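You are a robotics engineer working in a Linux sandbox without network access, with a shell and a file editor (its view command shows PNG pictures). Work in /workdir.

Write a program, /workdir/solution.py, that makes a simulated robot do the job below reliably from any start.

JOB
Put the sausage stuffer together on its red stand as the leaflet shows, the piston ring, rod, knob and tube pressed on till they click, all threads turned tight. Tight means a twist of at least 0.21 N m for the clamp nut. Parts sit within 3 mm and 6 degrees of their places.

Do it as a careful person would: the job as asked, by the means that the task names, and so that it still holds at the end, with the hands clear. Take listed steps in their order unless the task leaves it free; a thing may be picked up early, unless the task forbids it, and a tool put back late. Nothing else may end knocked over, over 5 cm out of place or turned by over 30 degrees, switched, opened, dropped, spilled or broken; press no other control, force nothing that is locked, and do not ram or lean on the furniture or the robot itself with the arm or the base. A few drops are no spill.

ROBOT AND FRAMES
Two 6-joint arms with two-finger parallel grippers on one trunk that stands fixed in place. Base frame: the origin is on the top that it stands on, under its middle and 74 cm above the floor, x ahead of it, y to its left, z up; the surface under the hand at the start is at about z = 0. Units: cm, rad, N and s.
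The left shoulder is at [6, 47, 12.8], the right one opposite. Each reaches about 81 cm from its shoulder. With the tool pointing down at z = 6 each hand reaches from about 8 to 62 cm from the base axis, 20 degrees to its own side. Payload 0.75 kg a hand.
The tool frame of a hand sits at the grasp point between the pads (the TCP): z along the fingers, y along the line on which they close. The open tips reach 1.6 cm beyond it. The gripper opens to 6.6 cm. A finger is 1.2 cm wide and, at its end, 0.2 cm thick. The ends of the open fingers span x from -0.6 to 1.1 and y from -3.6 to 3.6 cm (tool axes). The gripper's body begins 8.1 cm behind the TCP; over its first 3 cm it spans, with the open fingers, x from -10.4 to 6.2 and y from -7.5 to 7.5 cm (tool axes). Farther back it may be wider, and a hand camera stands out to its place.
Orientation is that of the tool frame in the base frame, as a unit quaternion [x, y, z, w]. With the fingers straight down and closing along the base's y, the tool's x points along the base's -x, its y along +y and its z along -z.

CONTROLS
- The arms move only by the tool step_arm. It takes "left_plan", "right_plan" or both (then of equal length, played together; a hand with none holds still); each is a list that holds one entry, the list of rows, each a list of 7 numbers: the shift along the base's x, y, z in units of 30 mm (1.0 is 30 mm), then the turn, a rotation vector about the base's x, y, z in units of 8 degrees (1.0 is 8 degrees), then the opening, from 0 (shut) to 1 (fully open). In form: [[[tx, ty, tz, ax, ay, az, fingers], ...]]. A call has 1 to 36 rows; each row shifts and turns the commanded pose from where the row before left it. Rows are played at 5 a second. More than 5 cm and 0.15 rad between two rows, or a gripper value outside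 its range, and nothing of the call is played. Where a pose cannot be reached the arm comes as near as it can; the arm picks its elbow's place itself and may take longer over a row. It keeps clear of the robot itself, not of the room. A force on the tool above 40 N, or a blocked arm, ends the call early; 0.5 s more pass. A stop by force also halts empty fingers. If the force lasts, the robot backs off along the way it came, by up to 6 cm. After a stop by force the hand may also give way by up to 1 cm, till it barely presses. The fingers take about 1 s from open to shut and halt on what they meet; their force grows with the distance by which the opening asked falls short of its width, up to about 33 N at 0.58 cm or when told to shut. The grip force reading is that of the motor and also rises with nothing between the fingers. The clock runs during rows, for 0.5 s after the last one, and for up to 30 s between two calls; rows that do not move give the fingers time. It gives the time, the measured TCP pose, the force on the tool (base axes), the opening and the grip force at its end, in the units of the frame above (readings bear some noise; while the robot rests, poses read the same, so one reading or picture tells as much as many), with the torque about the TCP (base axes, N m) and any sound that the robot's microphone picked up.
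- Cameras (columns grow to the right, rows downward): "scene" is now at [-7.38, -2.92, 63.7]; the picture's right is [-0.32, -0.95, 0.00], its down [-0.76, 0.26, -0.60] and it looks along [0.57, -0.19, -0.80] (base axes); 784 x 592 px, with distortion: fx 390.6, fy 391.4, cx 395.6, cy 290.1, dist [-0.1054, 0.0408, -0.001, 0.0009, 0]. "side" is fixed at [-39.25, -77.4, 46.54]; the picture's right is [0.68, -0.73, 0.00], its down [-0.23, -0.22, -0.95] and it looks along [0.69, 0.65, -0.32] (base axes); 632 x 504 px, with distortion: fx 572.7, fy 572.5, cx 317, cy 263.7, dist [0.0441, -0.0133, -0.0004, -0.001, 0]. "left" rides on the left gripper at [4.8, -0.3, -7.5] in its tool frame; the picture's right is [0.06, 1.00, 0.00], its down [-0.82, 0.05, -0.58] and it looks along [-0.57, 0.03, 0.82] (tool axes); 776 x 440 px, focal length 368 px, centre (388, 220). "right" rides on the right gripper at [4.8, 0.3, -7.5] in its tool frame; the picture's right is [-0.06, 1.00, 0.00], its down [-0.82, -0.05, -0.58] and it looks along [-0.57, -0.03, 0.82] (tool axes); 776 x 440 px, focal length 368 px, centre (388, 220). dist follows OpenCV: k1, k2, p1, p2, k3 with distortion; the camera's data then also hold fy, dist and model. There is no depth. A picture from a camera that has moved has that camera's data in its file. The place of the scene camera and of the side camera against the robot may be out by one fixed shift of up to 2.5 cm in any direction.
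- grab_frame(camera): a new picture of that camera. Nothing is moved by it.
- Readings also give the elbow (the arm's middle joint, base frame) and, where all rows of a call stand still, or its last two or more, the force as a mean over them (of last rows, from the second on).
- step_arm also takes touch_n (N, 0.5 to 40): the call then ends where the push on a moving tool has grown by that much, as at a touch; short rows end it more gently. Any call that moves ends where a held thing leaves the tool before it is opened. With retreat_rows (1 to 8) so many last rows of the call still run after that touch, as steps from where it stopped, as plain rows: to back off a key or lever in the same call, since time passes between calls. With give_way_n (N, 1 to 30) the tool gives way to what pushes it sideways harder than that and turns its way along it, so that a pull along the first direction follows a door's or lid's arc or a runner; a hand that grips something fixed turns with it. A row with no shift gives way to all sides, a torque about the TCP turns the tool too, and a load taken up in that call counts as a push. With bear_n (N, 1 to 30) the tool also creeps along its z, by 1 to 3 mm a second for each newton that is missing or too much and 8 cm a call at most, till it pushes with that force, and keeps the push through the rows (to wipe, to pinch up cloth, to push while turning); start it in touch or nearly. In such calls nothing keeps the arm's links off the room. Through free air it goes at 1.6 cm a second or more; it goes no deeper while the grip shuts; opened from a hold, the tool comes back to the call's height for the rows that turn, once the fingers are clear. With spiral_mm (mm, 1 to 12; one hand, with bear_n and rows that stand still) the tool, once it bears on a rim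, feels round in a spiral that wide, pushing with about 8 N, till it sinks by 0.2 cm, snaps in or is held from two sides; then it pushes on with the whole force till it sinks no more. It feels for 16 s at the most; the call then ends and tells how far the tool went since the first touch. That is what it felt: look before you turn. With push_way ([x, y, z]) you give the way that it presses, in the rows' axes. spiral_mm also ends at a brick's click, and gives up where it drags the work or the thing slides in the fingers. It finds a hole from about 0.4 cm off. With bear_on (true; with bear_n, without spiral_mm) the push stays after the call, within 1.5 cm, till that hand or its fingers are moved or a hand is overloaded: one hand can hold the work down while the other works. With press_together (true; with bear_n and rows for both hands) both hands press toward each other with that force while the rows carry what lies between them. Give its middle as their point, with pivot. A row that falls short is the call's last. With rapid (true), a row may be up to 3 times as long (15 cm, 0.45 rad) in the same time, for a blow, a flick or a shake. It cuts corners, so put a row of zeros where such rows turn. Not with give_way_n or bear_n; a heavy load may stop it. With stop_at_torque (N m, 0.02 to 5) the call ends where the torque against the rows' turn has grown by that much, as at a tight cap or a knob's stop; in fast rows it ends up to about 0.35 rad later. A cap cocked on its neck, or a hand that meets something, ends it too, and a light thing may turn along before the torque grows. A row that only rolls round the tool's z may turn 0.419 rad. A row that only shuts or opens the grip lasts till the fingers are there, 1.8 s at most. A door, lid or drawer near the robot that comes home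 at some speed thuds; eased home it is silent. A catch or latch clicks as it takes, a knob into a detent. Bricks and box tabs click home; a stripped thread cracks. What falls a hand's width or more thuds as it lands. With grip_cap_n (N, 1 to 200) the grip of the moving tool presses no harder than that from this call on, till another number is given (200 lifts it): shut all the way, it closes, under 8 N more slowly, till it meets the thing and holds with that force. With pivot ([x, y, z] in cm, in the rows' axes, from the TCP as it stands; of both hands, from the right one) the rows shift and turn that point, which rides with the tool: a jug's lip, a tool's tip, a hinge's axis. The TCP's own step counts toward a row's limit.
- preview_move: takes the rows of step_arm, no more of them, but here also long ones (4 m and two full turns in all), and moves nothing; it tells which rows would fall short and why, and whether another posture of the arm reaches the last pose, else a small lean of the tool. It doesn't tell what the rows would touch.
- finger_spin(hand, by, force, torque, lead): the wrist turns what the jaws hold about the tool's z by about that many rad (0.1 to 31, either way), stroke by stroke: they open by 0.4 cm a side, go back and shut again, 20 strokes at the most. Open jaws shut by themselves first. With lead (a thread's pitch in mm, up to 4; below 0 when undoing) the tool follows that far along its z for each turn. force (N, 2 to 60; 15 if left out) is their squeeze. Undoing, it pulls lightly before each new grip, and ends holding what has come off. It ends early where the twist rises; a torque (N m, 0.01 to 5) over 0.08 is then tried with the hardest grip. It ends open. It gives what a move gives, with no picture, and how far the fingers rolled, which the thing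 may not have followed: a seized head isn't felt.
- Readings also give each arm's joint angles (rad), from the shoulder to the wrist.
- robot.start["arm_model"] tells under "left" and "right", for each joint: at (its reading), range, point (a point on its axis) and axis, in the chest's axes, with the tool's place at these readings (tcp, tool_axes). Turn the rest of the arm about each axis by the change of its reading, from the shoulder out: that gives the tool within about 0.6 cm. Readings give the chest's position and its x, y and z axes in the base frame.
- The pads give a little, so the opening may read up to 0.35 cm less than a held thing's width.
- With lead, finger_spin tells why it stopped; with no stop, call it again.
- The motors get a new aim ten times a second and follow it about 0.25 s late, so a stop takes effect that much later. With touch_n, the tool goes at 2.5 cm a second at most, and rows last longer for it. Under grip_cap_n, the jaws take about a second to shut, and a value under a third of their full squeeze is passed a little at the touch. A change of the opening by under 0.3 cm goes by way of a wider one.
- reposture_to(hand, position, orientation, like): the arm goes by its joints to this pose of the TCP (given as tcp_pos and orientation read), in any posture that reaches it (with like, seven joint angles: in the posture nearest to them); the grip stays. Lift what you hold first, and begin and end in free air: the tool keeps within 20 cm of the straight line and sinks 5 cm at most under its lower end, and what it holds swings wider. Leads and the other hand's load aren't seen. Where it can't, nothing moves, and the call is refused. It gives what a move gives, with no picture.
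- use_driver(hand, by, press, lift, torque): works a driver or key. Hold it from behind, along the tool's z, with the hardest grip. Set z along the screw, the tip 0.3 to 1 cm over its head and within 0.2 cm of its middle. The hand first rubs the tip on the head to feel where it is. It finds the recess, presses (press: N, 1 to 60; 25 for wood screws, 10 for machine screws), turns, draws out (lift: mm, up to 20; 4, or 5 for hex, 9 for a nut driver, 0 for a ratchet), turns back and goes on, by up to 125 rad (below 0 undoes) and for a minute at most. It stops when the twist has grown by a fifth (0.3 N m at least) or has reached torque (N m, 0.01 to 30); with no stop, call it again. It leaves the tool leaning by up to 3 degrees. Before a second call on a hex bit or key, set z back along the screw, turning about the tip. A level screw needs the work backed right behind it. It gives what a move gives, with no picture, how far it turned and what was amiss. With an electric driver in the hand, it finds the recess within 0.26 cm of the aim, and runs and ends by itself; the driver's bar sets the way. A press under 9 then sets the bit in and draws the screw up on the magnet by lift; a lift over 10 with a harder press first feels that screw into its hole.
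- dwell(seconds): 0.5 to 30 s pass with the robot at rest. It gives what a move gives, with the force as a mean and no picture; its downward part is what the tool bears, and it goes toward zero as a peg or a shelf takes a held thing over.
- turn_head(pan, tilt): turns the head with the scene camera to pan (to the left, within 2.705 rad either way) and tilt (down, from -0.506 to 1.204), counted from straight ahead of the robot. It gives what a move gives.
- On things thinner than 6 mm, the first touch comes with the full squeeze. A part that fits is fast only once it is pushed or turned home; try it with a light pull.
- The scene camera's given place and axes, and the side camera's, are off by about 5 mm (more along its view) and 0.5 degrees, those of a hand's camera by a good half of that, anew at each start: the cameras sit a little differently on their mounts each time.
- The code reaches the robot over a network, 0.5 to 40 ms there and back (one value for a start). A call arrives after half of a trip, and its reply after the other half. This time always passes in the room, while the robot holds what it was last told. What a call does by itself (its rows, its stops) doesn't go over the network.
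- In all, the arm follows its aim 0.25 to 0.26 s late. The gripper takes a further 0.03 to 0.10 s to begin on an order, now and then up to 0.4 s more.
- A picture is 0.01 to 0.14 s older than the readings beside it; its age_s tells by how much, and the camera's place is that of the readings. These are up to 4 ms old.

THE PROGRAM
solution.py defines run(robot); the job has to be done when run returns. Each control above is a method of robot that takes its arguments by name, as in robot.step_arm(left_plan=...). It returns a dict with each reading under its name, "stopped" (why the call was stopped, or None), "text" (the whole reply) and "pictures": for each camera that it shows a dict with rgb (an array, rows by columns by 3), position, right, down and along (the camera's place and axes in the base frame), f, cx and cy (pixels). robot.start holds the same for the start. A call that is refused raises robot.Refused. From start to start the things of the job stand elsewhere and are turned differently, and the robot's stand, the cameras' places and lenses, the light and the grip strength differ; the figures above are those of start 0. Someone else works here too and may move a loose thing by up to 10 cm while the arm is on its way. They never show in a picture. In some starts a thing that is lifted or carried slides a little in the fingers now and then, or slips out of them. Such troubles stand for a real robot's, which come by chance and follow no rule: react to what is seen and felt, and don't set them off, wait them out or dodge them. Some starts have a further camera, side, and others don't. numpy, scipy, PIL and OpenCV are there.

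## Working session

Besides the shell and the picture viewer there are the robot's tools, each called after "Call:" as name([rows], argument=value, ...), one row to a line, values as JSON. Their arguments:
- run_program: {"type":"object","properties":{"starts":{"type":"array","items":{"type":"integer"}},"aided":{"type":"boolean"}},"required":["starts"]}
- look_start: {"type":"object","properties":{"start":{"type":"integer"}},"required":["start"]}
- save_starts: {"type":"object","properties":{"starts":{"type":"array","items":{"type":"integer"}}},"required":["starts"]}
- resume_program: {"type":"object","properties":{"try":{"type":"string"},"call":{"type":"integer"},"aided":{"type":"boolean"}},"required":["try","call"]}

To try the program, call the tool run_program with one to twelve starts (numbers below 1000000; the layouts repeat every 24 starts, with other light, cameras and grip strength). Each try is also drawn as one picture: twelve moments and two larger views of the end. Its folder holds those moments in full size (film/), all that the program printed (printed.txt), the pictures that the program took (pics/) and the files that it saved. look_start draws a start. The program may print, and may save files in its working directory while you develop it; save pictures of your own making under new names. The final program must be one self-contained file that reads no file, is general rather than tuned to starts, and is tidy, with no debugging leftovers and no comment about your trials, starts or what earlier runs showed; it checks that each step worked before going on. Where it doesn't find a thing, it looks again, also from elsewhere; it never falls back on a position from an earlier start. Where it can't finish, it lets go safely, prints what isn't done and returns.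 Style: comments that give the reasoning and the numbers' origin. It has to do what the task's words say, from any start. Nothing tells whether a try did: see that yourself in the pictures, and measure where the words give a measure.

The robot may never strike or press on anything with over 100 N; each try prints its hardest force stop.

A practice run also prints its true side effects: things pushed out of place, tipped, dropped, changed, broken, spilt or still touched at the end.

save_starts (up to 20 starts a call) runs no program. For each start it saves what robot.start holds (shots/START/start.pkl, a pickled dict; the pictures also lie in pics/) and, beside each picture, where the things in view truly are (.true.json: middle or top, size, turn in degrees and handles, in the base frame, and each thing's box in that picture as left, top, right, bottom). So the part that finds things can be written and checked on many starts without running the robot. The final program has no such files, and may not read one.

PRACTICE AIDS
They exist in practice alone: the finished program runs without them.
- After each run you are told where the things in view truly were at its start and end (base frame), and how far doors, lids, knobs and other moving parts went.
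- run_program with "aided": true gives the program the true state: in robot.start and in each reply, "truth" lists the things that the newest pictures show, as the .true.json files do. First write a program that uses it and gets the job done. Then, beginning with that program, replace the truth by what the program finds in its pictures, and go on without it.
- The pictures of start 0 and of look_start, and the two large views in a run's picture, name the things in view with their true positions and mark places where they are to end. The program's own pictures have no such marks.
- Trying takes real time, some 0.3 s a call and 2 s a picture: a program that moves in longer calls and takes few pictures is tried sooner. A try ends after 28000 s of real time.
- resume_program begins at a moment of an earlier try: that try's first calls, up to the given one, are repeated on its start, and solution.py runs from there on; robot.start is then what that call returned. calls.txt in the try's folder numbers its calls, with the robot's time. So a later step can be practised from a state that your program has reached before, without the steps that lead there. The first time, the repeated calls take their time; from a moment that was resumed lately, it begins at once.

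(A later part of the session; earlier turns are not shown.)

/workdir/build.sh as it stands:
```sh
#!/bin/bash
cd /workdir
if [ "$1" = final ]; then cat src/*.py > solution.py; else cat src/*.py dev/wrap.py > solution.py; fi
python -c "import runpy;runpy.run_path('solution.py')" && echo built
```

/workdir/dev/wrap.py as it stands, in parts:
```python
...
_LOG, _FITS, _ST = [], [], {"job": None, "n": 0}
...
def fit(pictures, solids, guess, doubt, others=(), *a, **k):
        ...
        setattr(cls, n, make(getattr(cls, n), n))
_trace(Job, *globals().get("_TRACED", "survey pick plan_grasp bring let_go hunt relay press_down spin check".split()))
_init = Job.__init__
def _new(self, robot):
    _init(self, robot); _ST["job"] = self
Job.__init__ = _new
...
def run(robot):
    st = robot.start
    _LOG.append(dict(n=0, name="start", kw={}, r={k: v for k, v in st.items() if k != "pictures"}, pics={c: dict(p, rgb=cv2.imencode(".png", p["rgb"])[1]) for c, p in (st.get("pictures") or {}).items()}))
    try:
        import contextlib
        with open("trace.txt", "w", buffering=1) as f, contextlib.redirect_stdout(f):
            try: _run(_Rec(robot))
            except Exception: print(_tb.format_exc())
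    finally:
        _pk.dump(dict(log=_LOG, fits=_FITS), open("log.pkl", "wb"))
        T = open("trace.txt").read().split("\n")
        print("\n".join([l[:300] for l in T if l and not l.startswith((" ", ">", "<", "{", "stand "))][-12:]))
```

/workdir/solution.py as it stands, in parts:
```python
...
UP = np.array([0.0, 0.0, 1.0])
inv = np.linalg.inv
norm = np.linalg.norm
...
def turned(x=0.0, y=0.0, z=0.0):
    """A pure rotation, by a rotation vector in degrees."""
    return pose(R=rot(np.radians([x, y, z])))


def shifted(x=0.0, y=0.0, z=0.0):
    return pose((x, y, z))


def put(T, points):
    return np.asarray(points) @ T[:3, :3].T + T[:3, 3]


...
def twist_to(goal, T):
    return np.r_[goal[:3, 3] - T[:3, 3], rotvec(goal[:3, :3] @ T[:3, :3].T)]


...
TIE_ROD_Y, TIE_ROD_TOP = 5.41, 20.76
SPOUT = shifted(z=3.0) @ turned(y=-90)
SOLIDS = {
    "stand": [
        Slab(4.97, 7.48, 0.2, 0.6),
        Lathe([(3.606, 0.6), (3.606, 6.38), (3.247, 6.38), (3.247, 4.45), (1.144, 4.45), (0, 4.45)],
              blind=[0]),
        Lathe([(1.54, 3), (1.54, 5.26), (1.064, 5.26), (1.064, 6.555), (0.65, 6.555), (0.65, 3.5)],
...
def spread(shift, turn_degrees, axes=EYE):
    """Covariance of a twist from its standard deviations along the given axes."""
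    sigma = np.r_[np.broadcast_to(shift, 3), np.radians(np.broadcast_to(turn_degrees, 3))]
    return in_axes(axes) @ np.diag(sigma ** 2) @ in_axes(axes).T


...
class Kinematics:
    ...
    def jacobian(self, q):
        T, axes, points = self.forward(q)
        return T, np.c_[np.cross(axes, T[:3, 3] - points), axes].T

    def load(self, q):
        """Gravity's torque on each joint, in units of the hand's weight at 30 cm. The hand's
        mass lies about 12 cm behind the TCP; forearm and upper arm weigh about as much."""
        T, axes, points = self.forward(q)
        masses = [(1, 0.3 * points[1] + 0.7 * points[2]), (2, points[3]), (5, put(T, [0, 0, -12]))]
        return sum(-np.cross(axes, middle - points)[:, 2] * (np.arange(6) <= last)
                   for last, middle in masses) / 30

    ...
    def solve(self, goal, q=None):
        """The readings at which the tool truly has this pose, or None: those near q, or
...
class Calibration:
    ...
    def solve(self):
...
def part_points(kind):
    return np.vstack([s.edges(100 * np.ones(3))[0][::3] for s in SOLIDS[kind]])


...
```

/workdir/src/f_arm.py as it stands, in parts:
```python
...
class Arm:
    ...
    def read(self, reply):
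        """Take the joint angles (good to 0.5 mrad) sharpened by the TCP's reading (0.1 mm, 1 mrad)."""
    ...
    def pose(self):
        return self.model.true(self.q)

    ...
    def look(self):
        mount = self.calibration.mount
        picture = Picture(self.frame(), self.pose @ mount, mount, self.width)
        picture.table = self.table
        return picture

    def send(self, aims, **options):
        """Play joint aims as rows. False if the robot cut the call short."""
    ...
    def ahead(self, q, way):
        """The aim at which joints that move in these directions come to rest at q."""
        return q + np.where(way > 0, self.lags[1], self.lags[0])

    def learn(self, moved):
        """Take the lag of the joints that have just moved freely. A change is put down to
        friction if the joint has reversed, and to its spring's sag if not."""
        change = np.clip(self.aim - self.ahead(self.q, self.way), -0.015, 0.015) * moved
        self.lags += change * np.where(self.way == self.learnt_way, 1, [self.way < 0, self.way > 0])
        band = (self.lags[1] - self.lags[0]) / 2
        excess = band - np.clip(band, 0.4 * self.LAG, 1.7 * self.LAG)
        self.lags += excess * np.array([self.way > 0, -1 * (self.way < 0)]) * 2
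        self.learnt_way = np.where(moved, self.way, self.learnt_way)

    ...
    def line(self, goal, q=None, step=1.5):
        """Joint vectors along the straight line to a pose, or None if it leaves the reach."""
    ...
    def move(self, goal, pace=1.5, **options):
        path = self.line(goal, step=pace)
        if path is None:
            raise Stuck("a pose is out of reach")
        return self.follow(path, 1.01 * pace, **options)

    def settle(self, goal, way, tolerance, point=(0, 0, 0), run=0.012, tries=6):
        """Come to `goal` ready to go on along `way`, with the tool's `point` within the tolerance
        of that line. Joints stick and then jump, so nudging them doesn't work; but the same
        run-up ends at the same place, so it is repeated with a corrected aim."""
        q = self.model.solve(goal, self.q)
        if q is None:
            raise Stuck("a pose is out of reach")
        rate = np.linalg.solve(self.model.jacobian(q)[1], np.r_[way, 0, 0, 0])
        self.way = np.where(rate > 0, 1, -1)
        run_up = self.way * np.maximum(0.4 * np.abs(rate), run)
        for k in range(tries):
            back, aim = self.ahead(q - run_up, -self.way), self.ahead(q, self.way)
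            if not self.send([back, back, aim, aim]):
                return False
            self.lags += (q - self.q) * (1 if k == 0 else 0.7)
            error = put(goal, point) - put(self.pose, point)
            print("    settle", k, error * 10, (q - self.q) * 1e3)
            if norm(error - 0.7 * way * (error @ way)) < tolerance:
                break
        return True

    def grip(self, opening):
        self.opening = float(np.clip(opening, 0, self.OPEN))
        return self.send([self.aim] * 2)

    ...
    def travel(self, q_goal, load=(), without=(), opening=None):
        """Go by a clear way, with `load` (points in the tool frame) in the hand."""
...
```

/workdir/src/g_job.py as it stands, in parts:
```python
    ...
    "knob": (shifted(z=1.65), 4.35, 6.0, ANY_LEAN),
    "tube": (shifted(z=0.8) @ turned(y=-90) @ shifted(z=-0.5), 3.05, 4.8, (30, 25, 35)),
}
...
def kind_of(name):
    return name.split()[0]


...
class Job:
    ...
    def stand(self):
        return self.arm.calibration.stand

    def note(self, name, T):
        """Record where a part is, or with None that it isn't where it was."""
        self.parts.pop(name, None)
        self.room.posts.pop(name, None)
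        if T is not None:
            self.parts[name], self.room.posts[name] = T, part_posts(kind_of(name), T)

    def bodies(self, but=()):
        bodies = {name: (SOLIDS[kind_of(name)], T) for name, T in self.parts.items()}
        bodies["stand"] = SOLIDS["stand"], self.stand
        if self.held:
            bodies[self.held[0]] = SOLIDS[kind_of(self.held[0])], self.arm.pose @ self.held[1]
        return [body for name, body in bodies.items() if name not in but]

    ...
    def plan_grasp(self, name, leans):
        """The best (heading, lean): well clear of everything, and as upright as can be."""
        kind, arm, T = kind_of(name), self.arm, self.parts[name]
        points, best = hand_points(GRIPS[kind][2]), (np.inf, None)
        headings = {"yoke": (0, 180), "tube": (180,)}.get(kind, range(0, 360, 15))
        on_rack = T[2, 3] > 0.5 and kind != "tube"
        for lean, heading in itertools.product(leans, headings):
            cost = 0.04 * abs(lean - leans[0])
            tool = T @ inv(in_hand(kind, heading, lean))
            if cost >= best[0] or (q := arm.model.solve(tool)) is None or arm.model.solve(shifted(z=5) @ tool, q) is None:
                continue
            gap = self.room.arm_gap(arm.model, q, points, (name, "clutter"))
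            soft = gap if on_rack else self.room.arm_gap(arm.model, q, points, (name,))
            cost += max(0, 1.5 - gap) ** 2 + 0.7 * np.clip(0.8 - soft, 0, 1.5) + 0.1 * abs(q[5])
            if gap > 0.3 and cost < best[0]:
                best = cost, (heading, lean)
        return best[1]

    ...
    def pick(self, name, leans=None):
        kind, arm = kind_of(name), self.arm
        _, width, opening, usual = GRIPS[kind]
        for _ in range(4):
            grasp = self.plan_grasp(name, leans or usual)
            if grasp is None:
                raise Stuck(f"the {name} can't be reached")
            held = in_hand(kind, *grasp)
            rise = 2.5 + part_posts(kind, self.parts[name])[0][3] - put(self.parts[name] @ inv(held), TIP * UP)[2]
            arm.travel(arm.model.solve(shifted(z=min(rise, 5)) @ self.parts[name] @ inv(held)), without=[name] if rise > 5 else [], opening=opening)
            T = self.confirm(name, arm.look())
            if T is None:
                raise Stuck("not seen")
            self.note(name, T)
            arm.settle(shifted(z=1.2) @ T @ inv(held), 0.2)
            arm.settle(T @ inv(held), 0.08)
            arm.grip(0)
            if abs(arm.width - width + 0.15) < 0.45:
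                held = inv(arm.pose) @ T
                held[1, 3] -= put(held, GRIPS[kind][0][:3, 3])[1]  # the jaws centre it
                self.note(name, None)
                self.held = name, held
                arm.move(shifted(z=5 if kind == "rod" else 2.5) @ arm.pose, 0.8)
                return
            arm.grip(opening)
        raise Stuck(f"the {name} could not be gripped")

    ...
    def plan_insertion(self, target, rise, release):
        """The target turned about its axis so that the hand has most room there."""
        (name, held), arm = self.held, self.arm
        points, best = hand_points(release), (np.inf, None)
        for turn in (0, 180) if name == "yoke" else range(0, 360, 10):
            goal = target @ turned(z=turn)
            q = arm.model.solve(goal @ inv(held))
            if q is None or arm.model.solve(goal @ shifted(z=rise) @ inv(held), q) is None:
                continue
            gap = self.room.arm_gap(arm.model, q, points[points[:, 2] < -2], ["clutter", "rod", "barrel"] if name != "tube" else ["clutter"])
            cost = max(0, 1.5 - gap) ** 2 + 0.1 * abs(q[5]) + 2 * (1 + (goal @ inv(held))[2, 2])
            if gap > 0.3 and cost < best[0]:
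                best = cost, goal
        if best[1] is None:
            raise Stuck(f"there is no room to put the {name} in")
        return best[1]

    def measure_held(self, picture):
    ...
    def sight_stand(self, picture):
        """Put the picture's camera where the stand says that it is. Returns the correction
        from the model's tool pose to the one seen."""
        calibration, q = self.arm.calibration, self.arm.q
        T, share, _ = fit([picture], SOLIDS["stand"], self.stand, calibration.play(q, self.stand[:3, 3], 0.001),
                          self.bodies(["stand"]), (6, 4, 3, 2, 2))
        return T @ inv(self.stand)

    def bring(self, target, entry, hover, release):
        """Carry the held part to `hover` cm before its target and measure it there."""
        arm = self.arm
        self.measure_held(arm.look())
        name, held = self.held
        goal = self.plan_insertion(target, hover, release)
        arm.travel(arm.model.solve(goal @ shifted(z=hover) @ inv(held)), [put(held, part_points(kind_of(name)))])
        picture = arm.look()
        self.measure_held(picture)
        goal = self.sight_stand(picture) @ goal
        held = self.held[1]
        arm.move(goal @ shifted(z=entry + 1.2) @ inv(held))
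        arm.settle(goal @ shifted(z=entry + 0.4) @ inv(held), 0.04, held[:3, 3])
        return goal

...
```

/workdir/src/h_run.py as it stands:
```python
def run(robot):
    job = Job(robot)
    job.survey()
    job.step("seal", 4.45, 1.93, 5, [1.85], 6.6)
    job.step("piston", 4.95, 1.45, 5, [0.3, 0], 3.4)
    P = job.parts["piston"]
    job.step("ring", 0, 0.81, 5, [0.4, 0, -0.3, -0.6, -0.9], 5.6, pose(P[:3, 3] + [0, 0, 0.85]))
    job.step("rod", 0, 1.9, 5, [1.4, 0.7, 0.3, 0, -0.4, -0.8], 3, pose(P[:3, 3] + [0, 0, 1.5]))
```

```bash
cd /workdir; python - <<'E'
s=open('src/f_arm.py').read()
a=s.index('    def settle(');b=s.index('    def grip(')
s=s[:a]+'''    def settle(self, goal, way, tolerance, point=(0, 0, 0)):
        """Come to `goal` ready to go on along `way`, with the tool's `point` within the tolerance
        of that line. Joints stick and then jump, so a correction takes a run-up of 12 mrad,
        and each move still scatters by 0.6 mm: it is repeated till one is good."""
        self.move(goal)
        q = self.model.solve(goal, self.q)
        rate = np.linalg.solve(self.model.jacobian(q)[1], np.r_[way, 0, 0, 0])
        for _ in range(6):
            error = put(goal, point) - put(self.pose, point)
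            if norm(error - 0.7 * way * (error @ way)) < tolerance:
                break
            self.way = np.where(rate > 0, 1, -1)
            back = self.ahead(q - self.way * np.maximum(0.4 * np.abs(rate), 0.012), -self.way)
            self.send([back, back, self.ahead(q, self.way), self.ahead(q, self.way)])
            self.learn(True)
        print("    settled", _, error * 10)

'''+s[b:]
s=s.replace("change = np.clip(self.aim - self.ahead(self.q, self.way), -0.015, 0.015) * moved","change = 0.6 * np.clip(self.aim - self.ahead(self.q, self.way), -0.02, 0.02) * moved")
open('src/f_arm.py','w').write(s)

s=open('src/g_job.py').read()
s=s.replace("""            arm.settle(shifted(z=1.2) @ T @ inv(held), 0.2)
            arm.settle(T @ inv(held), 0.08)
""","""            arm.settle(shifted(z=min(rise - 2, 2)) @ T @ inv(held), -UP, 0.12)
            arm.move(T @ inv(held), 0.6)
            print("    at grasp", twist_to(T @ inv(held), arm.pose)[:3] * 10)
""")
s=s.replace("range(0, 360, 10):\n            goal","range(0, 360, 5):\n            goal")
s=s.replace("if gap > 0.3 and cost < best[0]:\n                best = cost, goal","if gap > 0.1 and cost < best[0]:\n                best = cost, goal")
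s=s.replace("3.05, 4.8, (30, 25, 35))","3.05, 4.8, (36, 33, 40))")
a=s.index('    def bring(')
s=s[:a]+'''    def bring(self, target, hover, release):
        """Carry the held part to `hover` cm before its target and measure it there."""
        arm = self.arm
        self.measure_held(arm.look())
        name, held = self.held
        goal = self.plan_insertion(target, hover, release)
        arm.travel(arm.model.solve(goal @ shifted(z=hover) @ inv(held)), [put(held, part_points(kind_of(name)))])
        return goal, self.observe(goal)

    def observe(self, goal):
        picture = self.arm.look()
        self.measure_held(picture)
        return self.sight_stand(picture) @ goal

    def height(self, goal):
        p = (inv(goal) @ self.arm.pose @ self.held[1])[:3, 3]
        print("    height", p)
        return p[2]

    def lower(self, goal, height, pace=0.4):
        self.arm.move(goal @ shifted(z=height) @ inv(self.held[1]), pace, free=False)
        return self.height(goal)

    def line_up(self, goal, height):
        held = self.held[1]
        self.arm.settle(goal @ shifted(z=height) @ inv(held), -goal[:3, 2], 0.07, held[:3, 3])

    def spiral(self, goal, force=8, width=4):
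        way = -self.arm.read_pose[:3, :3] @ self.arm.pose[:3, :3].T @ goal[:3, 2]
        self.arm.send([self.arm.aim] * 2, bear_n=force, spiral_mm=width, push_way=way.tolist())
        return self.height(goal)

    def enter(self, goal, entry):
        self.line_up(goal, entry + 0.4)
        if self.lower(goal, entry - 0.55) > entry - 0.3:
            self.spiral(goal)

    def let_go(self, opening, T, rise=4, way=UP):
        arm, name = self.arm, self.held[0]
        arm.grip(opening)
        self.held = None
        self.note(name, T)
        arm.move(pose(rise * way) @ arm.pose, 1.0)
        return self.check(name, arm.look())

    def check(self, name, picture):
        fix = self.sight_stand(picture)
        T, share, _ = fit([picture], SOLIDS[kind_of(name)], fix @ self.parts[name], spread(0.2, 0.3), self.bodies([name]), (12, 8, 6, 4, 3, 2, 2))
        self.note(name, inv(fix) @ T)
        return picture

    def here(self):
        return self.arm.pose @ self.held[1]

    def at(self, z, y=0.0):
        return self.stand @ shifted(0, y, z)

    def over(self, name, z):
        return pose([*self.parts[name][:2, 3], z], self.stand[:3, :3])

    def do_seal(self):
        self.pick("seal")
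        place, goal = self.bring(self.at(4.6), 4.5, 6.6)
        self.line_up(goal, 2.2)
        self.lower(goal, 1.75)
        self.let_go(6.6, place)

    def do_piston(self):
        self.pick("piston")
        place, goal = self.bring(self.at(5.1), 4, 3.4)
        self.line_up(goal, 0.6)
        self.lower(goal, -0.15)
        self.let_go(3.4, place)

    def do_ring(self):
        self.pick("ring")
        place, goal = self.bring(self.over("piston", 6.0), 4, 5.6)
        self.enter(goal, 0.76)
        self.lower(goal, -0.4)
        self.check("piston", self.let_go(5.6, place))

    def do_rod(self):
        self.pick("rod")
        place, goal = self.bring(self.over("piston", 6.9), 4, 3)
        self.enter(goal, 1.6)
        self.lower(goal, -0.5)
        self.check("piston", self.let_go(3, place))
        self.note("rod", self.over("piston", 6.9))
        self.note("ring", self.over("piston", 6.0))

    def do_barrel(self):
        self.pick("barrel")
        place, goal = self.bring(self.over("piston", 5.1), 18.5, 6.6)
        self.lower(goal, 12, 1.5)
        self.arm.move(goal @ shifted(z=3.5) @ inv(self.held[1]))
        goal = self.observe(place)
        self.enter(goal, 1.6)
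        self.lower(goal, -0.3)
        self.observe(place)
        self.let_go(6.6, place, 9)

    def do_yoke(self):
        self.pick("yoke")
        place, goal = self.bring(self.at(17.6) @ turned(z=90), 6.2, 5)
        self.line_up(goal, 4.7)
        self.lower(goal, 3.7)
        goal = self.observe(place)
        self.enter(goal, 3.16)
        self.lower(goal, -0.3)
        self.observe(place)
        self.check("rod", self.let_go(5, place, 6))

    def do_bush(self):
        self.pick("bush")
        place, goal = self.bring(self.over("rod", 17.66), 6.2, 4)
        self.enter(goal, 4.24)
        goal = self.observe(self.at(17.66) @ pose(R=inv(self.stand)[:3, :3] @ place[:3, :3]))
        self.enter(goal, 1.14)
        self.lower(goal, -0.3)
        self.check("rod", self.let_go(4, place, 5))

    def do_nut(self, name, y):
        self.pick(name)
        place, goal = self.bring(self.at(18.8, y), 4.5, 3.8)
        self.line_up(goal, 2.35)
        self.lower(goal, 1.55)
        self.observe(place)
        for by in 6.28, 6.28, 25, 31, 31, 31:
            self.arm.read(self.robot.finger_spin(hand="right", by=by, torque=0.3, lead=1.25))
            self.height(goal)
            self.arm.look()
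        self.arm.aim = self.arm.q
        self.let_go(3.8, place, 5)

    def do_knob(self):
        self.pick("knob")
        place, goal = self.bring(self.over("rod", 20.5), 4, 5.4)
        self.line_up(goal, 1.8)
        for h in 0.9, 0.4, -0.1, -0.6, -1.1:
            self.lower(goal, h)
        self.observe(place)
        self.let_go(5.4, self.here())

    def do_tube(self):
        self.pick("tube")
        place, goal = self.bring(self.stand @ SPOUT @ shifted(z=5.26), 3.2, 4.2)
        self.line_up(goal, 1.7)
        for h in 0.8, 0.3, -0.2, -0.7, -1.2:
            self.lower(goal, h)
        self.observe(place)
        self.let_go(4.2, self.here(), 5, -self.arm.pose[:3, 2])


'''
s=s.replace("""        for turn in (0, 180) if name == "yoke" else range(0, 360, 5):""","""        for turn in (0, 180) if name == "yoke" else range(0, 360, 5):""")
open('src/g_job.py','w').write(s)
open('src/h_run.py','w').write('''STEPS = [("survey",), ("do_seal",), ("do_piston",), ("do_ring",), ("do_rod",), ("do_barrel",), ("do_yoke",), ("do_bush",),
         ("do_nut", "nut 1", -TIE_ROD_Y), ("do_nut", "nut 2", TIE_ROD_Y), ("do_knob",), ("do_tube",)]


def run(robot):
    job = Job(robot)
    for name, *args in STEPS:
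        getattr(job, name)(*args)
''')
E
python - <<'E'
import re
s=open('/workdir/dev/wrap.py').read()
s=s.replace('''"survey pick plan_grasp bring let_go hunt relay press_down spin check".split()))''','''"survey pick plan_grasp bring let_go hunt relay press_down spin check enter spiral".split()))
# state after each step, for resume_program
_CL = {c.__name__: c for c in (Job, Arm, Room, Kinematics, Calibration)}
class _P(_pk.Pickler):
    def persistent_id(s, o):
        if isinstance(o, _Rec): return "robot"
        if isinstance(o, type) and o.__name__ in _CL: return o.__name__
class _U(_pk.Unpickler):
    def persistent_load(s, k): return _ST["robot"] if k == "robot" else _CL[k]
def _saving(n):
    f = getattr(Job, n)
    def g(self, *a):
        _ST["step"] = _ST.get("step", 0) + 1
        if _ST["step"] <= _ST.get("skip", 0): return
        r = f(self, *a)
        print(f"= step {_ST['step']} {n} done at call {_ST['n']} cpu{_tm.process_time():.0f}")
        with open(f"state{_ST['step']}.pkl", "wb") as h: _P(h).dump((_ST["n"], _ST["step"], self.__dict__))
        return r
    setattr(Job, n, g)
for _n in {s[0] for s in STEPS}: _saving(_n)''')
s=s.replace('''    _init(self, robot); _ST["job"] = self''','''    _ST["robot"] = robot
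    if "_RESUME" in globals():
        import io, base64
        _ST["n"], _ST["skip"], self.__dict__ = _U(io.BytesIO(base64.b64decode(_RESUME))).load()
    else: _init(self, robot)
    _ST["job"] = self''')
s=s.replace('''if l and not l.startswith((" ", ">", "<", "{", "stand "))][-12:]))''','''if l and not l.startswith((" ", ">", "<", "{", "stand ", "="))][-6:]))''')
open('/workdir/dev/wrap.py','w').write(s)
open('/workdir/build.sh','w').write('''#!/bin/bash
# ./build.sh [final | runs/NNN_startS/stateK.pkl]
cd /workdir
if [ "$1" = final ]; then cat src/*.py > solution.py; else cat src/*.py dev/wrap.py > solution.py; fi
if [ -f "$1" ]; then echo "_RESUME = '$(base64 -w0 $1)'" >> solution.py; fi
python -c "import runpy;runpy.run_path('solution.py')" && echo built
''')
E
./build.sh
```

```text
built
```

Call:
run_program(starts=[0,9,3], aided=true)

```text
start 0: the program ran to its end; ended at 716 s after 301 calls; force stops 0; side effects: none; picture: runs/014_start0/film.png
truly, at the start (base frame, cm): base seal middle [31.4, -47.0, 2.0], turned 89.0 degrees; stuffer barrel middle [42.1, -4.0, 6.3], turned -154.0 degrees; piston middle [14.8, -3.5, 1.7], turned 92.0 degrees; yoke bar middle [20.2, -33.0, 0.6], turned -20.0 degrees; guide bush middle [20.3, -24.4, 1.0], turned 6.0 degrees; piston ring middle [40.7, -47.3, 2.1], turned 89.0 degrees; push rod middle [48.2, -47.5, 8.3], turned 89.0 degrees; clamp nut middle [30.0, -8.6, 0.8], turned -50.0 degrees; clamp nut middle [36.0, 5.9, 0.8], turned 88.0 degrees; palm knob middle [26.8, -16.4, 1.7], turned 33.0 degrees; stuffing tube middle [43.2, -35.6, 1.2], turned -60.0 degrees; walnut base middle [32.4, 41.7, 5.7], turned -90.0 degrees; candle middle [29.9, 67.0, 4.4], turned 90.0 degrees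; candle middle [36.9, 67.0, 4.4], turned 90.0 degrees; candle cup middle [45.4, 34.2, 1.6], turned 90.0 degrees; candle middle [43.9, 67.0, 4.4], turned 90.0 degrees
truly, at the end (base frame, cm): base seal middle [35.9, -20.7, 4.9], turned 148.0 degrees; stuffer barrel middle [35.8, -20.8, 11.4], turned -135.0 degrees; piston middle [35.7, -20.7, 6.8], turned 77.0 degrees; yoke bar middle [35.9, -20.8, 18.2], turned 90.0 degrees; guide bush middle [35.8, -20.8, 18.7], turned -16.0 degrees; piston ring middle [35.7, -20.7, 6.4], turned -172.0 degrees; push rod middle [35.7, -20.8, 14.4], turned 129.0 degrees; clamp nut middle [35.9, -26.2, 20.1], turned 52.0 degrees; clamp nut middle [35.9, -15.4, 20.3], turned -64.0 degrees; palm knob middle [35.7, -20.8, 22.4], turned -63.0 degrees; stuffing tube middle [25.6, -20.8, 3.0], turned -90.0 degrees; antler sleeve middle [25.4, 11.5, 1.7], turned 90.0 degrees; parts rest middle [39.2, -47.2, 1.9], turned -1.0 degrees; antler sleeve middle [32.4, 11.5, 1.7], turned 140.0 degrees; walnut base middle [32.4, 41.7, 5.7], turned -90.0 degrees; leaflet middle [61.1, -18.5, 13.3], turned -88.0 degrees

start 9: the program ran to its end; ended at 152 s after 99 calls; force stops 0; side effects: none; picture: runs/014_start9/film.png
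truly, at the start (base frame, cm): base seal middle [10.2, -33.5, 2.0], turned 88.0 degrees; stuffer barrel middle [30.0, 2.9, 6.3], turned -96.0 degrees; piston middle [20.4, -1.5, 1.7], turned 177.0 degrees; yoke bar middle [12.5, -21.6, 0.6], turned 168.0 degrees; guide bush middle [39.1, -5.0, 1.0], turned 68.0 degrees; piston ring middle [19.5, -33.9, 2.1], turned 88.0 degrees; push rod middle [27.0, -34.2, 8.3], turned 88.0 degrees; clamp nut middle [12.4, -8.3, 0.8], turned 118.0 degrees; clamp nut middle [12.7, -14.2, 0.8], turned -51.0 degrees; palm knob middle [23.9, -11.4, 1.7], turned 71.0 degrees; stuffing tube middle [36.8, -27.6, 1.2], turned -53.0 degrees; walnut base middle [27.4, 46.7, 5.7], turned -90.0 degrees; candle cup middle [40.4, 39.2, 1.6], turned 90.0 degrees; leaflet middle [57.3, 46.7, 13.3], turned -90.0 degrees; parts rest middle [18.0, -33.8, 1.9], turned -2.0 degrees; candle middle [31.9, 72.0, 4.4], turned 90.0 degrees
truly, at the end (base frame, cm): base seal middle [30.9, -15.7, 4.9], turned 76.0 degrees; stuffer barrel middle [30.0, 2.9, 6.3], turned -96.0 degrees; piston middle [30.9, -15.8, 6.8], turned 169.0 degrees; yoke bar middle [12.5, -21.6, 0.6], turned 168.0 degrees; guide bush middle [39.1, -5.0, 1.0], turned 68.0 degrees; piston ring middle [30.8, -15.7, 6.5], turned 110.0 degrees; push rod middle [25.7, -24.3, 3.8], turned 178.0 degrees; clamp nut middle [12.4, -8.3, 0.8], turned 118.0 degrees; clamp nut middle [12.7, -14.2, 0.8], turned -51.0 degrees; palm knob middle [23.9, -11.4, 1.7], turned 71.0 degrees; stuffing tube middle [36.8, -27.6, 1.2], turned -53.0 degrees; antler sleeve middle [27.4, 16.5, 1.7], turned 140.0 degrees; antler sleeve middle [34.4, 16.5, 1.7], turned -170.0 degrees; antler sleeve middle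 [20.4, 16.5, 1.7], turned 90.0 degrees; knobbly antler crown middle [41.9, 16.5, 1.3], turned 90.0 degrees; drip pan middle [29.4, 24.7, 0.6], turned 90.0 degrees
Traceback (most recent call last):

start 3: the program ran to its end; ended at 94 s after 63 calls; force stops 8, the hardest at 62 N; side effects: stuffer ring is still touched; picture: runs/014_start3/film.png
truly, at the start (base frame, cm): base seal middle [21.7, -44.4, 2.0], turned 69.0 degrees; stuffer barrel middle [16.4, -0.4, 6.3], turned 85.0 degrees; piston middle [25.4, 5.0, 1.7], turned 17.0 degrees; yoke bar middle [22.5, -13.0, 0.6], turned 24.0 degrees; guide bush middle [46.5, -21.6, 1.0], turned 8.0 degrees; piston ring middle [30.4, -47.7, 2.1], turned 69.0 degrees; push rod middle [37.4, -50.3, 8.3], turned 69.0 degrees; clamp nut middle [35.1, -5.3, 0.8], turned 51.0 degrees; clamp nut middle [37.8, 1.7, 0.8], turned 122.0 degrees; palm knob middle [19.5, -25.8, 1.7], turned 14.0 degrees; stuffing tube middle [39.6, -33.4, 1.2], turned -98.0 degrees; walnut base middle [32.4, 41.7, 5.7], turned -90.0 degrees; parts rest middle [29.0, -47.1, 1.9], turned -21.0 degrees; leaflet middle [62.3, 41.7, 13.3], turned -90.0 degrees; candle cup middle [45.4, 34.2, 1.6], turned 90.0 degrees; candle middle [36.9, 67.0, 4.4], turned 90.0 degrees
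truly, at the end (base frame, cm): base seal middle [27.8, -28.8, 0.3], turned -42.0 degrees; stuffer barrel middle [16.4, -0.4, 6.3], turned 85.0 degrees; piston middle [35.8, -20.7, 6.3], turned -4.0 degrees; yoke bar middle [22.5, -13.0, 0.6], turned 24.0 degrees; guide bush middle [46.5, -21.6, 1.0], turned 8.0 degrees; piston ring middle [30.4, -47.4, 5.0], turned 68.0 degrees; push rod middle [37.4, -50.3, 8.3], turned 69.0 degrees; clamp nut middle [35.1, -5.3, 0.8], turned 51.0 degrees; clamp nut middle [37.8, 1.7, 0.8], turned 122.0 degrees; palm knob middle [19.5, -25.8, 1.7], turned 14.0 degrees; stuffing tube middle [39.6, -33.4, 1.2], turned -98.0 degrees; parts rest middle [29.0, -47.1, 1.9], turned -21.0 degrees; walnut base middle [32.4, 41.7, 5.7], turned -90.0 degrees; leaflet middle [62.3, 41.7, 13.3], turned -90.0 degrees; candle cup middle [45.4, 34.2, 1.6], turned 90.0 degrees; candle middle [36.9, 67.0, 4.4], turned 90.0 degrees
Traceback (most recent call last):
```

```bash
cd /workdir; cat > dev/tr.sh <<'E'
#!/bin/bash
# tr.sh run from-step to-step : compact trace
awk -v a=$2 -v b=$3 'BEGIN{s=1} {if (s>=a && s<=b) print} /^= step/{s=$3+1}' /workdir/runs/$1/trace.txt | sed -e 's/  */ /g' -e 's/\[ /[/g' -e 's/ sd\[.*//' -e 's/moved //' | grep -v "plan_grasp \[" | cut -c1-${4:-420}
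E
chmod +x dev/tr.sh; dev/tr.sh 014_start0 6 9
```

```text
> pick ['barrel'] cpu15
< plan_grasp (45, 20)
 #99 t154.7 step r11 p[41.63, -4.48, 15.65] F[1.5, 1.0, 4.7] w6.55 g0.2 
 #100 pic truth [('barrel', [5.76, 16.91, 6.3], 0)]
 fit confirm barrel share 0.58 mm[1.15 -0.6 -1.68] deg[0.16 -0.28 0. ] at[6.22 16.68 0.03] axis[-0.2 -0.13]
 #101 t155.7 step r2 p[41.78, -4.41, 12.62] F[1.8, 3.0, 5.4] w6.55 g0.0 
 #102 t157.0 step r4 p[41.7, -4.39, 12.51] F[3.1, 1.5, 5.4] w6.55 g0.1 
 #103 t158.3 step r4 p[41.86, -4.39, 12.8] F[2.5, 1.6, 5.9] w6.55 g0.1 
 #104 t159.7 step r4 p[41.95, -4.41, 12.43] F[-4.8, -6.5, 0.1] w6.55 g0.0 
 settled 3 [-0.05 -0.53 3.23]
 #105 t160.8 step r3 p[41.98, -4.34, 10.98] F[2.6, 2.1, 4.6] w6.55 g0.0 
 at grasp [-0.17 -1.34 -2.15]
 #106 t162.4 step r2 p[42.01, -4.33, 10.94] F[-1.3, -0.4, 7.1] w5.95 g32.5 
 #107 t163.8 step r4 p[41.95, -4.39, 12.7] F[-0.3, -0.5, -8.6] w5.95 g32.9 
> bring [18.5, 6.6] cpu15
 #108 pic truth [('barrel', [5.66, 16.81, 8.0], 1)]
 fit measure_held barrel share 0.58 mm[0.59 0.49 -0.32] deg[0.22 -0.21 0.05] at[6.12 16.55 1.76] axis[-0.08 0.51]
 #109 t169.4 step r23 p[35.66, -21.35, 35.26] F[12.0, 7.5, 10.6] w5.95 g32.7 
 #110 pic truth [('barrel', [-0.54, -0.09, 30.5], 0)]
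 fit measure_held barrel share 0.62 mm[-0.04 0.03 0. ] deg[0.08 0.04 0.03] at[-0.1 -0.26 24.35] axis[-0.23 -0.57]
 fit sight_stand stand share 0.00 mm[0. 0. 0.] deg[0. 0. 0.] at[0. 0. 0.] axis[0. 0.]
 #111 t171.0 step r5 p[35.72, -21.13, 28.31] F[10.7, 6.8, 6.0] w5.95 g33.1 
 height [-0.09 -0.1 12.31]
 #112 t172.8 step r6 p[35.73, -20.93, 19.39] F[1.2, 1.5, 5.0] w5.95 g32.5 
 #113 pic truth [('barrel', [-0.54, 0.21, 14.7], 1)]
 fit measure_held barrel share 0.64 mm[-0.02 0.14 -0.02] deg[0.03 0.01 -0.02] at[-0.22 0.05 8.48] axis[0.5 0.02]
 fit sight_stand stand share 0.68 mm[-0.19 -0.15 0.05] deg[0.02 -0.01 -0.02] at[-0.02 -0.02 0.01] axis[-0.01 -0.02]
> enter [1.6] cpu16
 #114 t173.6 step r1 p[35.83, -21.0, 18.03] F[1.2, 1.1, 4.9] w5.95 g32.6 
 settled 0 [-0.1 -0.36 -0.31]
 #115 t174.7 step r3 p[35.79, -21.08, 17.03] F[0.8, 0.1, 5.3] w5.95 g32.9 
 height [-0.05 -0.01 1.02]
 #116 t176.1 step r4 p[35.78, -20.94, 16.06] F[2.8, 1.4, 16.2] w5.95 g33.6 
 height [0.08 0.21 0.06]
 #117 pic truth [('barrel', [-0.54, 0.21, 11.4], 1)]
 fit measure_held barrel share 0.47 mm[-0.42 -1.07 0.86] deg[-0.43 0.18 0.01] at[-0.07 0.07 5.25] axis[-0.19 -0.24]
 fit sight_stand stand share 0.83 mm[-0.01 -0.02 0.12] deg[0.02 -0.07 0.02] at[-0. -0. 0.01] axis[-0.07 -0.02]
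> let_go [6.6, 9] cpu16
 #118 t178.5 step r2 p[35.79, -20.94, 16.08] F[1.1, 1.5, 0.5] w6.6 g0.1 
 #119 t181.1 step r10 p[35.66, -20.88, 25.55] F[-0.1, -0.2, -7.2] w6.6 g0.1 
 #120 pic truth [('barrel', [-0.54, 0.11, 11.4], 0)]
> check ['barrel'] cpu16
 fit sight_stand stand share 0.88 mm[0.16 -0.04 -0.02] deg[0.01 0.01 -0.03] at[0.02 -0. -0. ] axis[0.01 -0.01]
 fit check barrel share 0.53 mm[-0.97 -0.4 1.21] deg[0.01 -0.02 0. ] at[-0.1 -0.07 5.22] axis[-0.01 -0.02]
= step 6 do_barrel done at call 120 cpu16
> pick ['yoke'] cpu16
< plan_grasp (180, 0)
 #121 t185.8 step r19 p[20.44, -33.32, 5.74] F[0.3, 0.4, 6.7] w5.6 g0.0 
 #122 pic truth [('yoke', [-16.14, -12.09, 0.6], 0)]
 fit confirm yoke share 1.00 mm[-1.34 2.21 2.3 ] deg[0.24 0.7 -0.24] at[-15.95 -12.07 0.21] axis[0.69 -0.21]
 #123 t186.8 step r2 p[20.2, -33.1, 3.54] F[-0.5, 1.8, 7.2] w5.6 g0.1 
 settled 0 [0.73 -0.51 -0.47]
 #124 t188.0 step r3 p[20.24, -33.16, 2.02] F[0.2, 2.3, 7.1] w5.6 g0.0 
 at grasp [0.35 0.04 0.24]
 #125 t189.3 step r2 p[20.22, -33.18, 1.97] F[1.1, 3.9, 12.8] w3.94 g33.1 
 #126 t190.6 step r4 p[20.52, -33.19, 4.91] F[2.2, -0.1, -11.2] w3.94 g32.2 
> bring [6.2, 5] cpu16
 #127 pic truth [('yoke', [-15.84, -12.19, 3.5], 1)]
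 fit measure_held yoke share 0.98 mm[0.32 -0.13 -1.16] deg[-0.04 -0.55 -0.1 ] at[-15.59 -12.15 3.05] axis[-0.89 -0.38]
 #128 t197.2 step r29 p[36.5, -20.74, 24.93] F[-12.4, -9.1, -10.6] w3.94 g33.1 
 #129 pic truth [('yoke', [0.16, 0.11, 23.5], 2)]
 fit measure_held yoke share 0.89 mm[-0.1 -0.17 0.04] deg[0.11 0.54 -0.01] at[0.55 -0.15 22.94] axis[2.02 0.29]
 fit sight_stand stand share 1.00 mm[-0.04 -0.04 -0.04] deg[-0.01 0.01 0. ] at[-0. -0. -0.] axis[0.01 0.01]
 #130 t198.1 step r1 p[36.06, -20.17, 23.29] F[13.1, 11.4, 4.1] w3.94 g33.1 
 #131 t199.4 step r4 p[36.09, -20.55, 23.71] F[12.0, 11.6, 3.9] w3.94 g32.3 
 #132 t200.7 step r4 p[36.0, -20.5, 24.04] F[12.5, 11.6, 5.0] w3.94 g32.8 
 #133 t202.1 step r4 p[35.88, -20.66, 24.25] F[12.2, 12.3, 4.8] w3.94 g32.5 
 settled 3 [-0.02 0.46 0.23]
 #134 t203.2 step r3 p[35.8, -20.75, 23.19] F[12.4, 10.9, 4.8] w3.94 g33.1 
 height [0.12 -0.08 3.61]
 #135 pic truth [('yoke', [-0.54, 0.11, 21.8], 1)]
 fit measure_held yoke share 0.87 mm[0.06 0. -0.05] deg[0.04 -0.42 0.01] at[-0.08 -0.13 21.2 ] axis[-0.6 -0.25]
 fit sight_stand stand share 0.98 mm[0.03 -0.11 -0.04] deg[-0.01 0. -0. ] at[0. -0.01 -0. ] axis[0. 0.01]
> enter [3.16] cpu17
 #136 t204.0 step r1 p[35.73, -20.6, 23.16] F[-11.1, -8.6, -8.7] w3.94 g33.0 
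 #137 t205.4 step r4 p[35.81, -20.67, 22.94] F[11.8, 10.2, 3.6] w3.94 g32.9 
 #138 t206.7 step r4 p[35.96, -20.62, 23.1] F[13.2, 11.3, 5.1] w3.94 g32.9 
 #139 t208.0 step r4 p[35.95, -20.58, 23.08] F[11.9, 11.4, 4.9] w3.94 g32.8 
 #140 t209.3 step r4 p[35.92, -20.67, 23.15] F[12.4, 12.5, 5.1] w3.94 g32.8 
 settled 4 [-0.42 0.41 -0.14]
 #141 t210.5 step r3 p[35.89, -20.76, 22.36] F[10.6, 10.7, 5.4] w3.94 g32.4 
 height [0.13 0.01 2.79]
 #142 t212.6 step r8 p[35.81, -20.66, 19.62] F[3.5, 1.8, 11.0] w3.95 g32.9 
 height [0.03 -0.08 0.02]
 #143 pic truth [('yoke', [-0.54, 0.21, 18.2], 1)]
 fit measure_held yoke share 0.89 mm[-0.11 -0.27 0.42] deg[-1.21 0.77 -0. ] at[-0.09 -0.07 17.66] axis[0.85 0.88]
 fit sight_stand stand share 0.88 mm[-0.19 0.07 -0.14] deg[0.01 0.05 -0.02] at[-0.02 0.01 -0.01] axis[0.05 -0.01]
> let_go [5, 6] cpu17
 #144 t214.7 step r2 p[35.81, -20.67, 19.59] F[2.2, 1.8, 2.2] w5.04 g0.0 
 #145 t216.6 step r7 p[35.72, -20.63, 25.72] F[-10.9, -8.6, -7.9] w5.04 g0.1 
 #146 pic truth [('yoke', [-0.44, 0.11, 18.2], 0)]
> check ['yoke'] cpu17
 fit sight_stand stand share 0.93 mm[0.09 -0.33 -0.45] deg[-0.02 0.03 -0.04] at[0.01 -0.03 -0.04] axis[0.03 0.02]
 fit check yoke share 0.95 mm[-0.78 -1.88 1.38] deg[-0.18 -0.06 -0.1 ] at[-0.06 -0.22 17.69] axis[-0.03 0.2 ]
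> check ['rod'] cpu17
 fit sight_stand stand share 0.92 mm[0.09 -0.32 -0.46] deg[-0.02 0.03 -0.04] at[0.01 -0.03 -0.05] axis[0.03 0.02]
 fit check rod share 0.82 mm[-0.06 -0.8 0.95] deg[0.13 -0.07 -0. ] at[-0.01 -0.13 6.95] axis[-0.03 -0.11]
= step 7 do_yoke done at call 146 cpu17
> pick ['bush'] cpu17
< plan_grasp (60, 0)
 #147 t220.1 step r13 p[20.02, -24.3, 6.36] F[-0.4, 1.0, 5.2] w4.64 g0.0 
 #148 pic truth [('bush', [-16.04, -3.49, 1.0], 0)]
 fit confirm bush share 0.92 mm[0.62 2.51 1.5 ] deg[0.05 -0.09 0. ] at[-15.7 -3.41 0.02] axis[-0.07 -0.04]
 #149 t221.1 step r2 p[20.34, -24.23, 4.17] F[0.3, 2.5, 5.6] w4.64 g0.1 
 settled 0 [0.58 0.32 -0.37]
 #150 t222.2 step r3 p[20.37, -24.28, 2.96] F[0.7, 1.2, 7.1] w4.64 g0.1 
 at grasp [0.28 0.78 -0.01]
 #151 t223.6 step r2 p[20.39, -24.29, 2.92] F[-0.4, 0.4, 10.6] w2.9 g33.0 
 #152 t224.9 step r4 p[20.46, -24.23, 5.92] F[0.7, -0.6, -10.2] w2.9 g32.8 
> bring [6.2, 4] cpu17
 #153 pic truth [('bush', [-15.94, -3.39, 4.0], 1)]
 fit measure_held bush share 0.82 mm[-0.03 -0.08 0.37] deg[0.16 0.41 0.03] at[-15.56 -3.34 3.05] axis[-0.31 -0.87]
 #154 t230.1 step r21 p[36.21, -20.88, 26.4] F[-11.5, -9.5, -9.4] w2.9 g32.5 
 #155 pic truth [('bush', [-0.24, 0.01, 24.5], 1)]
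 fit measure_held bush share 0.85 mm[-0.02 0.25 -0.17] deg[0.63 -0.03 -0.02] at[0.16 -0.17 23.45] axis[-0.12 0.01]
 fit sight_stand stand share 0.95 mm[-0.31 -0.63 -0.55] deg[-0.1 0.06 -0.01] at[-0.03 -0.06 -0.05] axis[0.06 0.1 ]
> enter [4.24] cpu18
 #156 t230.9 step r1 p[36.21, -20.82, 24.99] F[13.7, 10.9, 5.8] w2.9 g33.0 
 #157 t232.3 step r4 p[35.91, -20.71, 24.91] F[13.4, 12.1, 7.3] w2.9 g32.9 
 #158 t233.7 step r4 p[36.07, -20.8, 25.04] F[12.6, 10.8, 7.0] w2.9 g33.1 
 settled 2 [-0.47 -0.23 1.53]
 #159 t234.6 step r2 p[36.07, -20.87, 24.26] F[11.8, 11.9, 6.5] w2.9 g33.2 
 height [0.06 -0.02 3.7 ]
 #160 pic truth [('bush', [-0.44, 0.01, 22.4], 1)]
 fit measure_held bush share 0.93 mm[0. 0.14 -0.1 ] deg[0.47 0.07 0. ] at[0.02 -0.16 21.29] axis[0.1 -0.44]
 fit sight_stand stand share 0.90 mm[-0.38 -0.35 -0.1 ] deg[-0.02 0.04 -0. ] at[-0.04 -0.03 -0.01] axis[0.04 0.02]
> enter [1.14] cpu18
 #161 t235.6 step r2 p[36.18, -20.9, 22.2] F[1.8, 1.8, 5.4] w2.9 g32.7 
 #162 t237.0 step r4 p[36.17, -20.76, 22.06] F[11.1, 8.5, 3.0] w2.9 g33.2 
 #163 t238.3 step r4 p[36.06, -20.73, 22.13] F[13.1, 9.5, 4.5] w2.9 g33.0 
 settled 2 [-0.65 -0.03 0.24]
 #164 t239.4 step r3 p[36.01, -20.73, 21.4] F[12.3, 9.1, 4.6] w2.9 g32.8 
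 height [0.01 -0.02 0.8 ]
 #165 t240.6 step r3 p[36.0, -20.68, 20.59] F[8.9, 6.5, 17.4] w2.9 g33.3 
 height [-0.02 0.07 -0.02]
> let_go [4, 5] cpu18
 #166 t242.5 step r2 p[36.0, -20.69, 20.6] F[1.3, 1.3, 1.5] w4.0 g0.0 
 #167 t244.3 step r6 p[35.88, -20.69, 25.77] F[-9.8, -10.4, -8.8] w4.0 g0.0 
 #168 pic truth [('bush', [-0.44, 0.11, 18.7], 0)]
> check ['bush'] cpu18
 fit sight_stand stand share 0.90 mm[-0.12 -0.43 -0.26] deg[-0.05 0.03 -0.02] at[-0.01 -0.04 -0.03] axis[0.03 0.05]
 fit check bush share 0.93 mm[-0.48 0.37 1.83] deg[0.12 -0.22 0. ] at[-0.08 -0.1 17.82] axis[-0.19 -0.07]
> check ['rod'] cpu18
 fit sight_stand stand share 0.90 mm[-0.12 -0.43 -0.26] deg[-0.05 0.03 -0.02] at[-0.01 -0.04 -0.03] axis[0.03 0.05]
 fit check rod share 0.84 mm[-1.06 0.04 1.36] deg[0.01 -0.1 -0. ] at[-0.14 -0.14 7.11] axis[-0.13 -0.09]
= step 8 do_bush done at call 168 cpu18
> pick ['nut 1'] cpu18
< plan_grasp (90, 0)
 #169 t248.2 step r15 p[29.69, -8.79, 5.75] F[2.0, 2.4, 4.6] w4.4 g0.0 
 #170 pic truth [('nut', [-6.34, 12.31, 0.8], 0), ('nut', [-0.34, 26.81, 0.8], 0)]
 fit confirm nut share 0.65 mm[0.26 2.1 -2.84] deg[-0. -0.03 0. ] at[-5.9 12.39 -0.23] axis[-0.03 0.02]
 #171 t249.2 step r2 p[30.0, -8.61, 3.71] F[1.0, 1.7, 5.4] w4.4 g0.0 
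 settled 0 [0.37 0.05 -0.87]
 #172 t250.4 step r3 p[30.05, -8.63, 2.12] F[1.9, 2.6, 5.7] w4.4 g0.0 
 at grasp [0.06 0.26 0.61]
 #173 t251.5 step r2 p[30.12, -8.71, 2.1] F[-2.8, -2.1, 6.4] w2.77 g33.1 
 #174 t252.8 step r4 p[30.13, -8.74, 4.29] F[0.8, -1.8, -6.6] w2.77 g33.2 
> bring [4.5, 3.8] cpu19
 #175 pic truth [('nut', [-6.24, 12.31, 3.0], 1), ('nut', [-0.34, 26.81, 0.8], 0)]
 fit measure_held nut share 0.65 mm[0.08 -0.03 0.91] deg[-0.64 0.76 -0.03] at[-5.82 12.33 2.07] axis[1.02 1.16]
 #176 t258.6 step r24 p[35.85, -26.57, 26.15] F[11.3, 8.5, 6.6] w2.76 g33.1 
 #177 pic truth [('nut', [-0.44, -5.49, 25.0], 2), ('nut', [-0.34, 26.81, 0.8], 0)]
 fit measure_held nut share 0.70 mm[-1.15 -0.56 1.28] deg[0.13 1.97 -0.05] at[-0.01 -5.78 24.14] axis[1.33 0.03]
 fit sight_stand stand share 0.85 mm[-0.33 -1.16 -0.63] deg[-0.11 0.08 0. ] at[-0.03 -0.12 -0.06] axis[0.07 0.12]
 #178 t260.0 step r3 p[35.8, -26.53, 23.33] F[12.2, 7.2, 6.0] w2.76 g33.4 
 #179 t261.3 step r4 p[35.75, -26.32, 23.2] F[12.0, 8.8, 6.0] w2.76 g32.7 
 #180 t262.6 step r4 p[35.89, -26.33, 23.12] F[11.3, 8.3, 6.2] w2.76 g33.0 
 #181 t263.9 step r4 p[35.74, -26.26, 23.03] F[11.4, 8.7, 6.0] w2.76 g32.2 
 #182 t265.3 step r4 p[35.83, -26.33, 23.08] F[11.4, 8.6, 6.3] w2.76 g32.8 
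 settled 4 [-0.24 0.27 0.17]
 #183 t266.2 step r2 p[35.8, -26.33, 22.67] F[9.7, 9.5, 7.5] w2.76 g33.4 
 height [0.04 -0.02 1.92]
 #184 pic truth [('nut', [-0.44, -5.29, 21.5], 3), ('nut', [-0.34, 26.81, 0.8], 0)]
 fit measure_held nut share 0.77 mm[-0.63 -0.33 0.72] deg[-0.54 0.99 -0.03] at[-0.06 -5.56 20.74] axis[0.79 0.49]
 fit sight_stand stand share 0.87 mm[-0.46 -0.46 -0.22] deg[-0.07 0.08 0.04] at[-0.04 -0.05 -0.02] axis[0.08 0.08]
 #185 t328.7 fing r0 {'hand': 'right', 'by': 6.28, 'torque': 0.3, 'lead': 1.25} p[35.92, -26.42, 22.03] F[4.9, 5.0, 4.7] w6.6 g0.1 fingers rolled: 4.014 | strokes: 4
 height [0.15 0.16 1.37]
 #186 pic truth [('nut', [-0.44, -5.29, 20.3], 0), ('nut', [-0.34, 26.81, 0.8], 0)]
 #187 t360.4 fing r0 {'hand': 'right', 'by': 6.28, 'torque': 0.3, 'lead': 1.25} p[35.72, -26.4, 21.9] F[3.4, 3.3, 1.0] w2.92 g12.5 fingers rolled: 0.052 | strokes: 3 | stopped: the arm has no room for the strokes
 height [-0.01 0.01 1.24]
 #188 pic truth [('nut', [-0.44, -5.29, 20.3], 0), ('nut', [-0.34, 26.81, 0.8], 0)]
 #189 t409.6 fing r0 {'hand': 'right', 'by': 25, 'torque': 0.3, 'lead': 1.25} p[35.72, -26.44, 21.93] F[2.0, 2.4, 2.4] w2.92 g12.6 fingers rolled: 1.763 | strokes: 5 | stopped: the arm has no room for the strokes
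 height [0. -0.02 1.27]
 #190 pic truth [('nut', [-0.44, -5.29, 20.3], 0), ('nut', [-0.34, 26.81, 0.8], 0)]
 #191 t440.3 fing r0 {'hand': 'right', 'by': 31, 'torque': 0.3, 'lead': 1.25} p[35.71, -26.57, 21.93] F[3.0, 2.4, 4.1] w2.89 g12.0 fingers rolled: 0.75 | strokes: 3 | stopped: the arm has no room for the strokes
 height [0.08 -0.12 1.26]
 #192 pic truth [('nut', [-0.44, -5.29, 20.3], 0), ('nut', [-0.34, 26.81, 0.8], 0)]
 #193 t470.1 fing r0 {'hand': 'right', 'by': 31, 'torque': 0.3, 'lead': 1.25} p[35.59, -26.59, 22.02] F[5.0, 3.1, 5.1] w2.92 g12.5 fingers rolled: 0.593 | strokes: 3 | stopped: the arm has no room for the strokes
 height [0.04 -0.21 1.35]
 #194 pic truth [('nut', [-0.44, -5.29, 20.3], 0), ('nut', [-0.34, 26.81, 0.8], 0)]
 #195 t550.8 fing r0 {'hand': 'right', 'by': 31, 'torque': 0.3, 'lead': 1.25} p[35.9, -26.33, 21.89] F[2.1, 0.2, 0.0] w6.6 g0.0 fingers rolled: 8.779 | strokes: 5
 height [-0.02 0.16 1.21]
 #196 pic truth [('nut', [-0.44, -5.29, 20.1], 0), ('nut', [-0.34, 26.81, 0.8], 0)]
> let_go [3.8, 5] cpu20
 #197 t552.2 step r2 p[35.97, -26.29, 21.89] F[2.6, 1.6, 0.7] w3.8 g0.0 
 #198 t553.9 step r6 p[36.35, -26.35, 27.26] F[-11.4, -6.7, -8.8] w3.8 g0.1 
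 #199 pic truth [('nut', [-0.44, -5.29, 20.1], 0), ('nut', [-0.34, 26.81, 0.8], 0)]
> check ['nut 1'] cpu20
 fit sight_stand stand share 0.85 mm[-0.5 -0.32 -0.59] deg[-0.02 0.11 -0.02] at[-0.05 -0.03 -0.06] axis[0.11 0.02]
 fit check nut share 0.85 mm[0.81 0.46 6.76] deg[-0.2 0.13 0. ] at[0.07 -5.39 19.42] axis[0.23 0.22]
= step 9 do_nut done at call 199 cpu20
```

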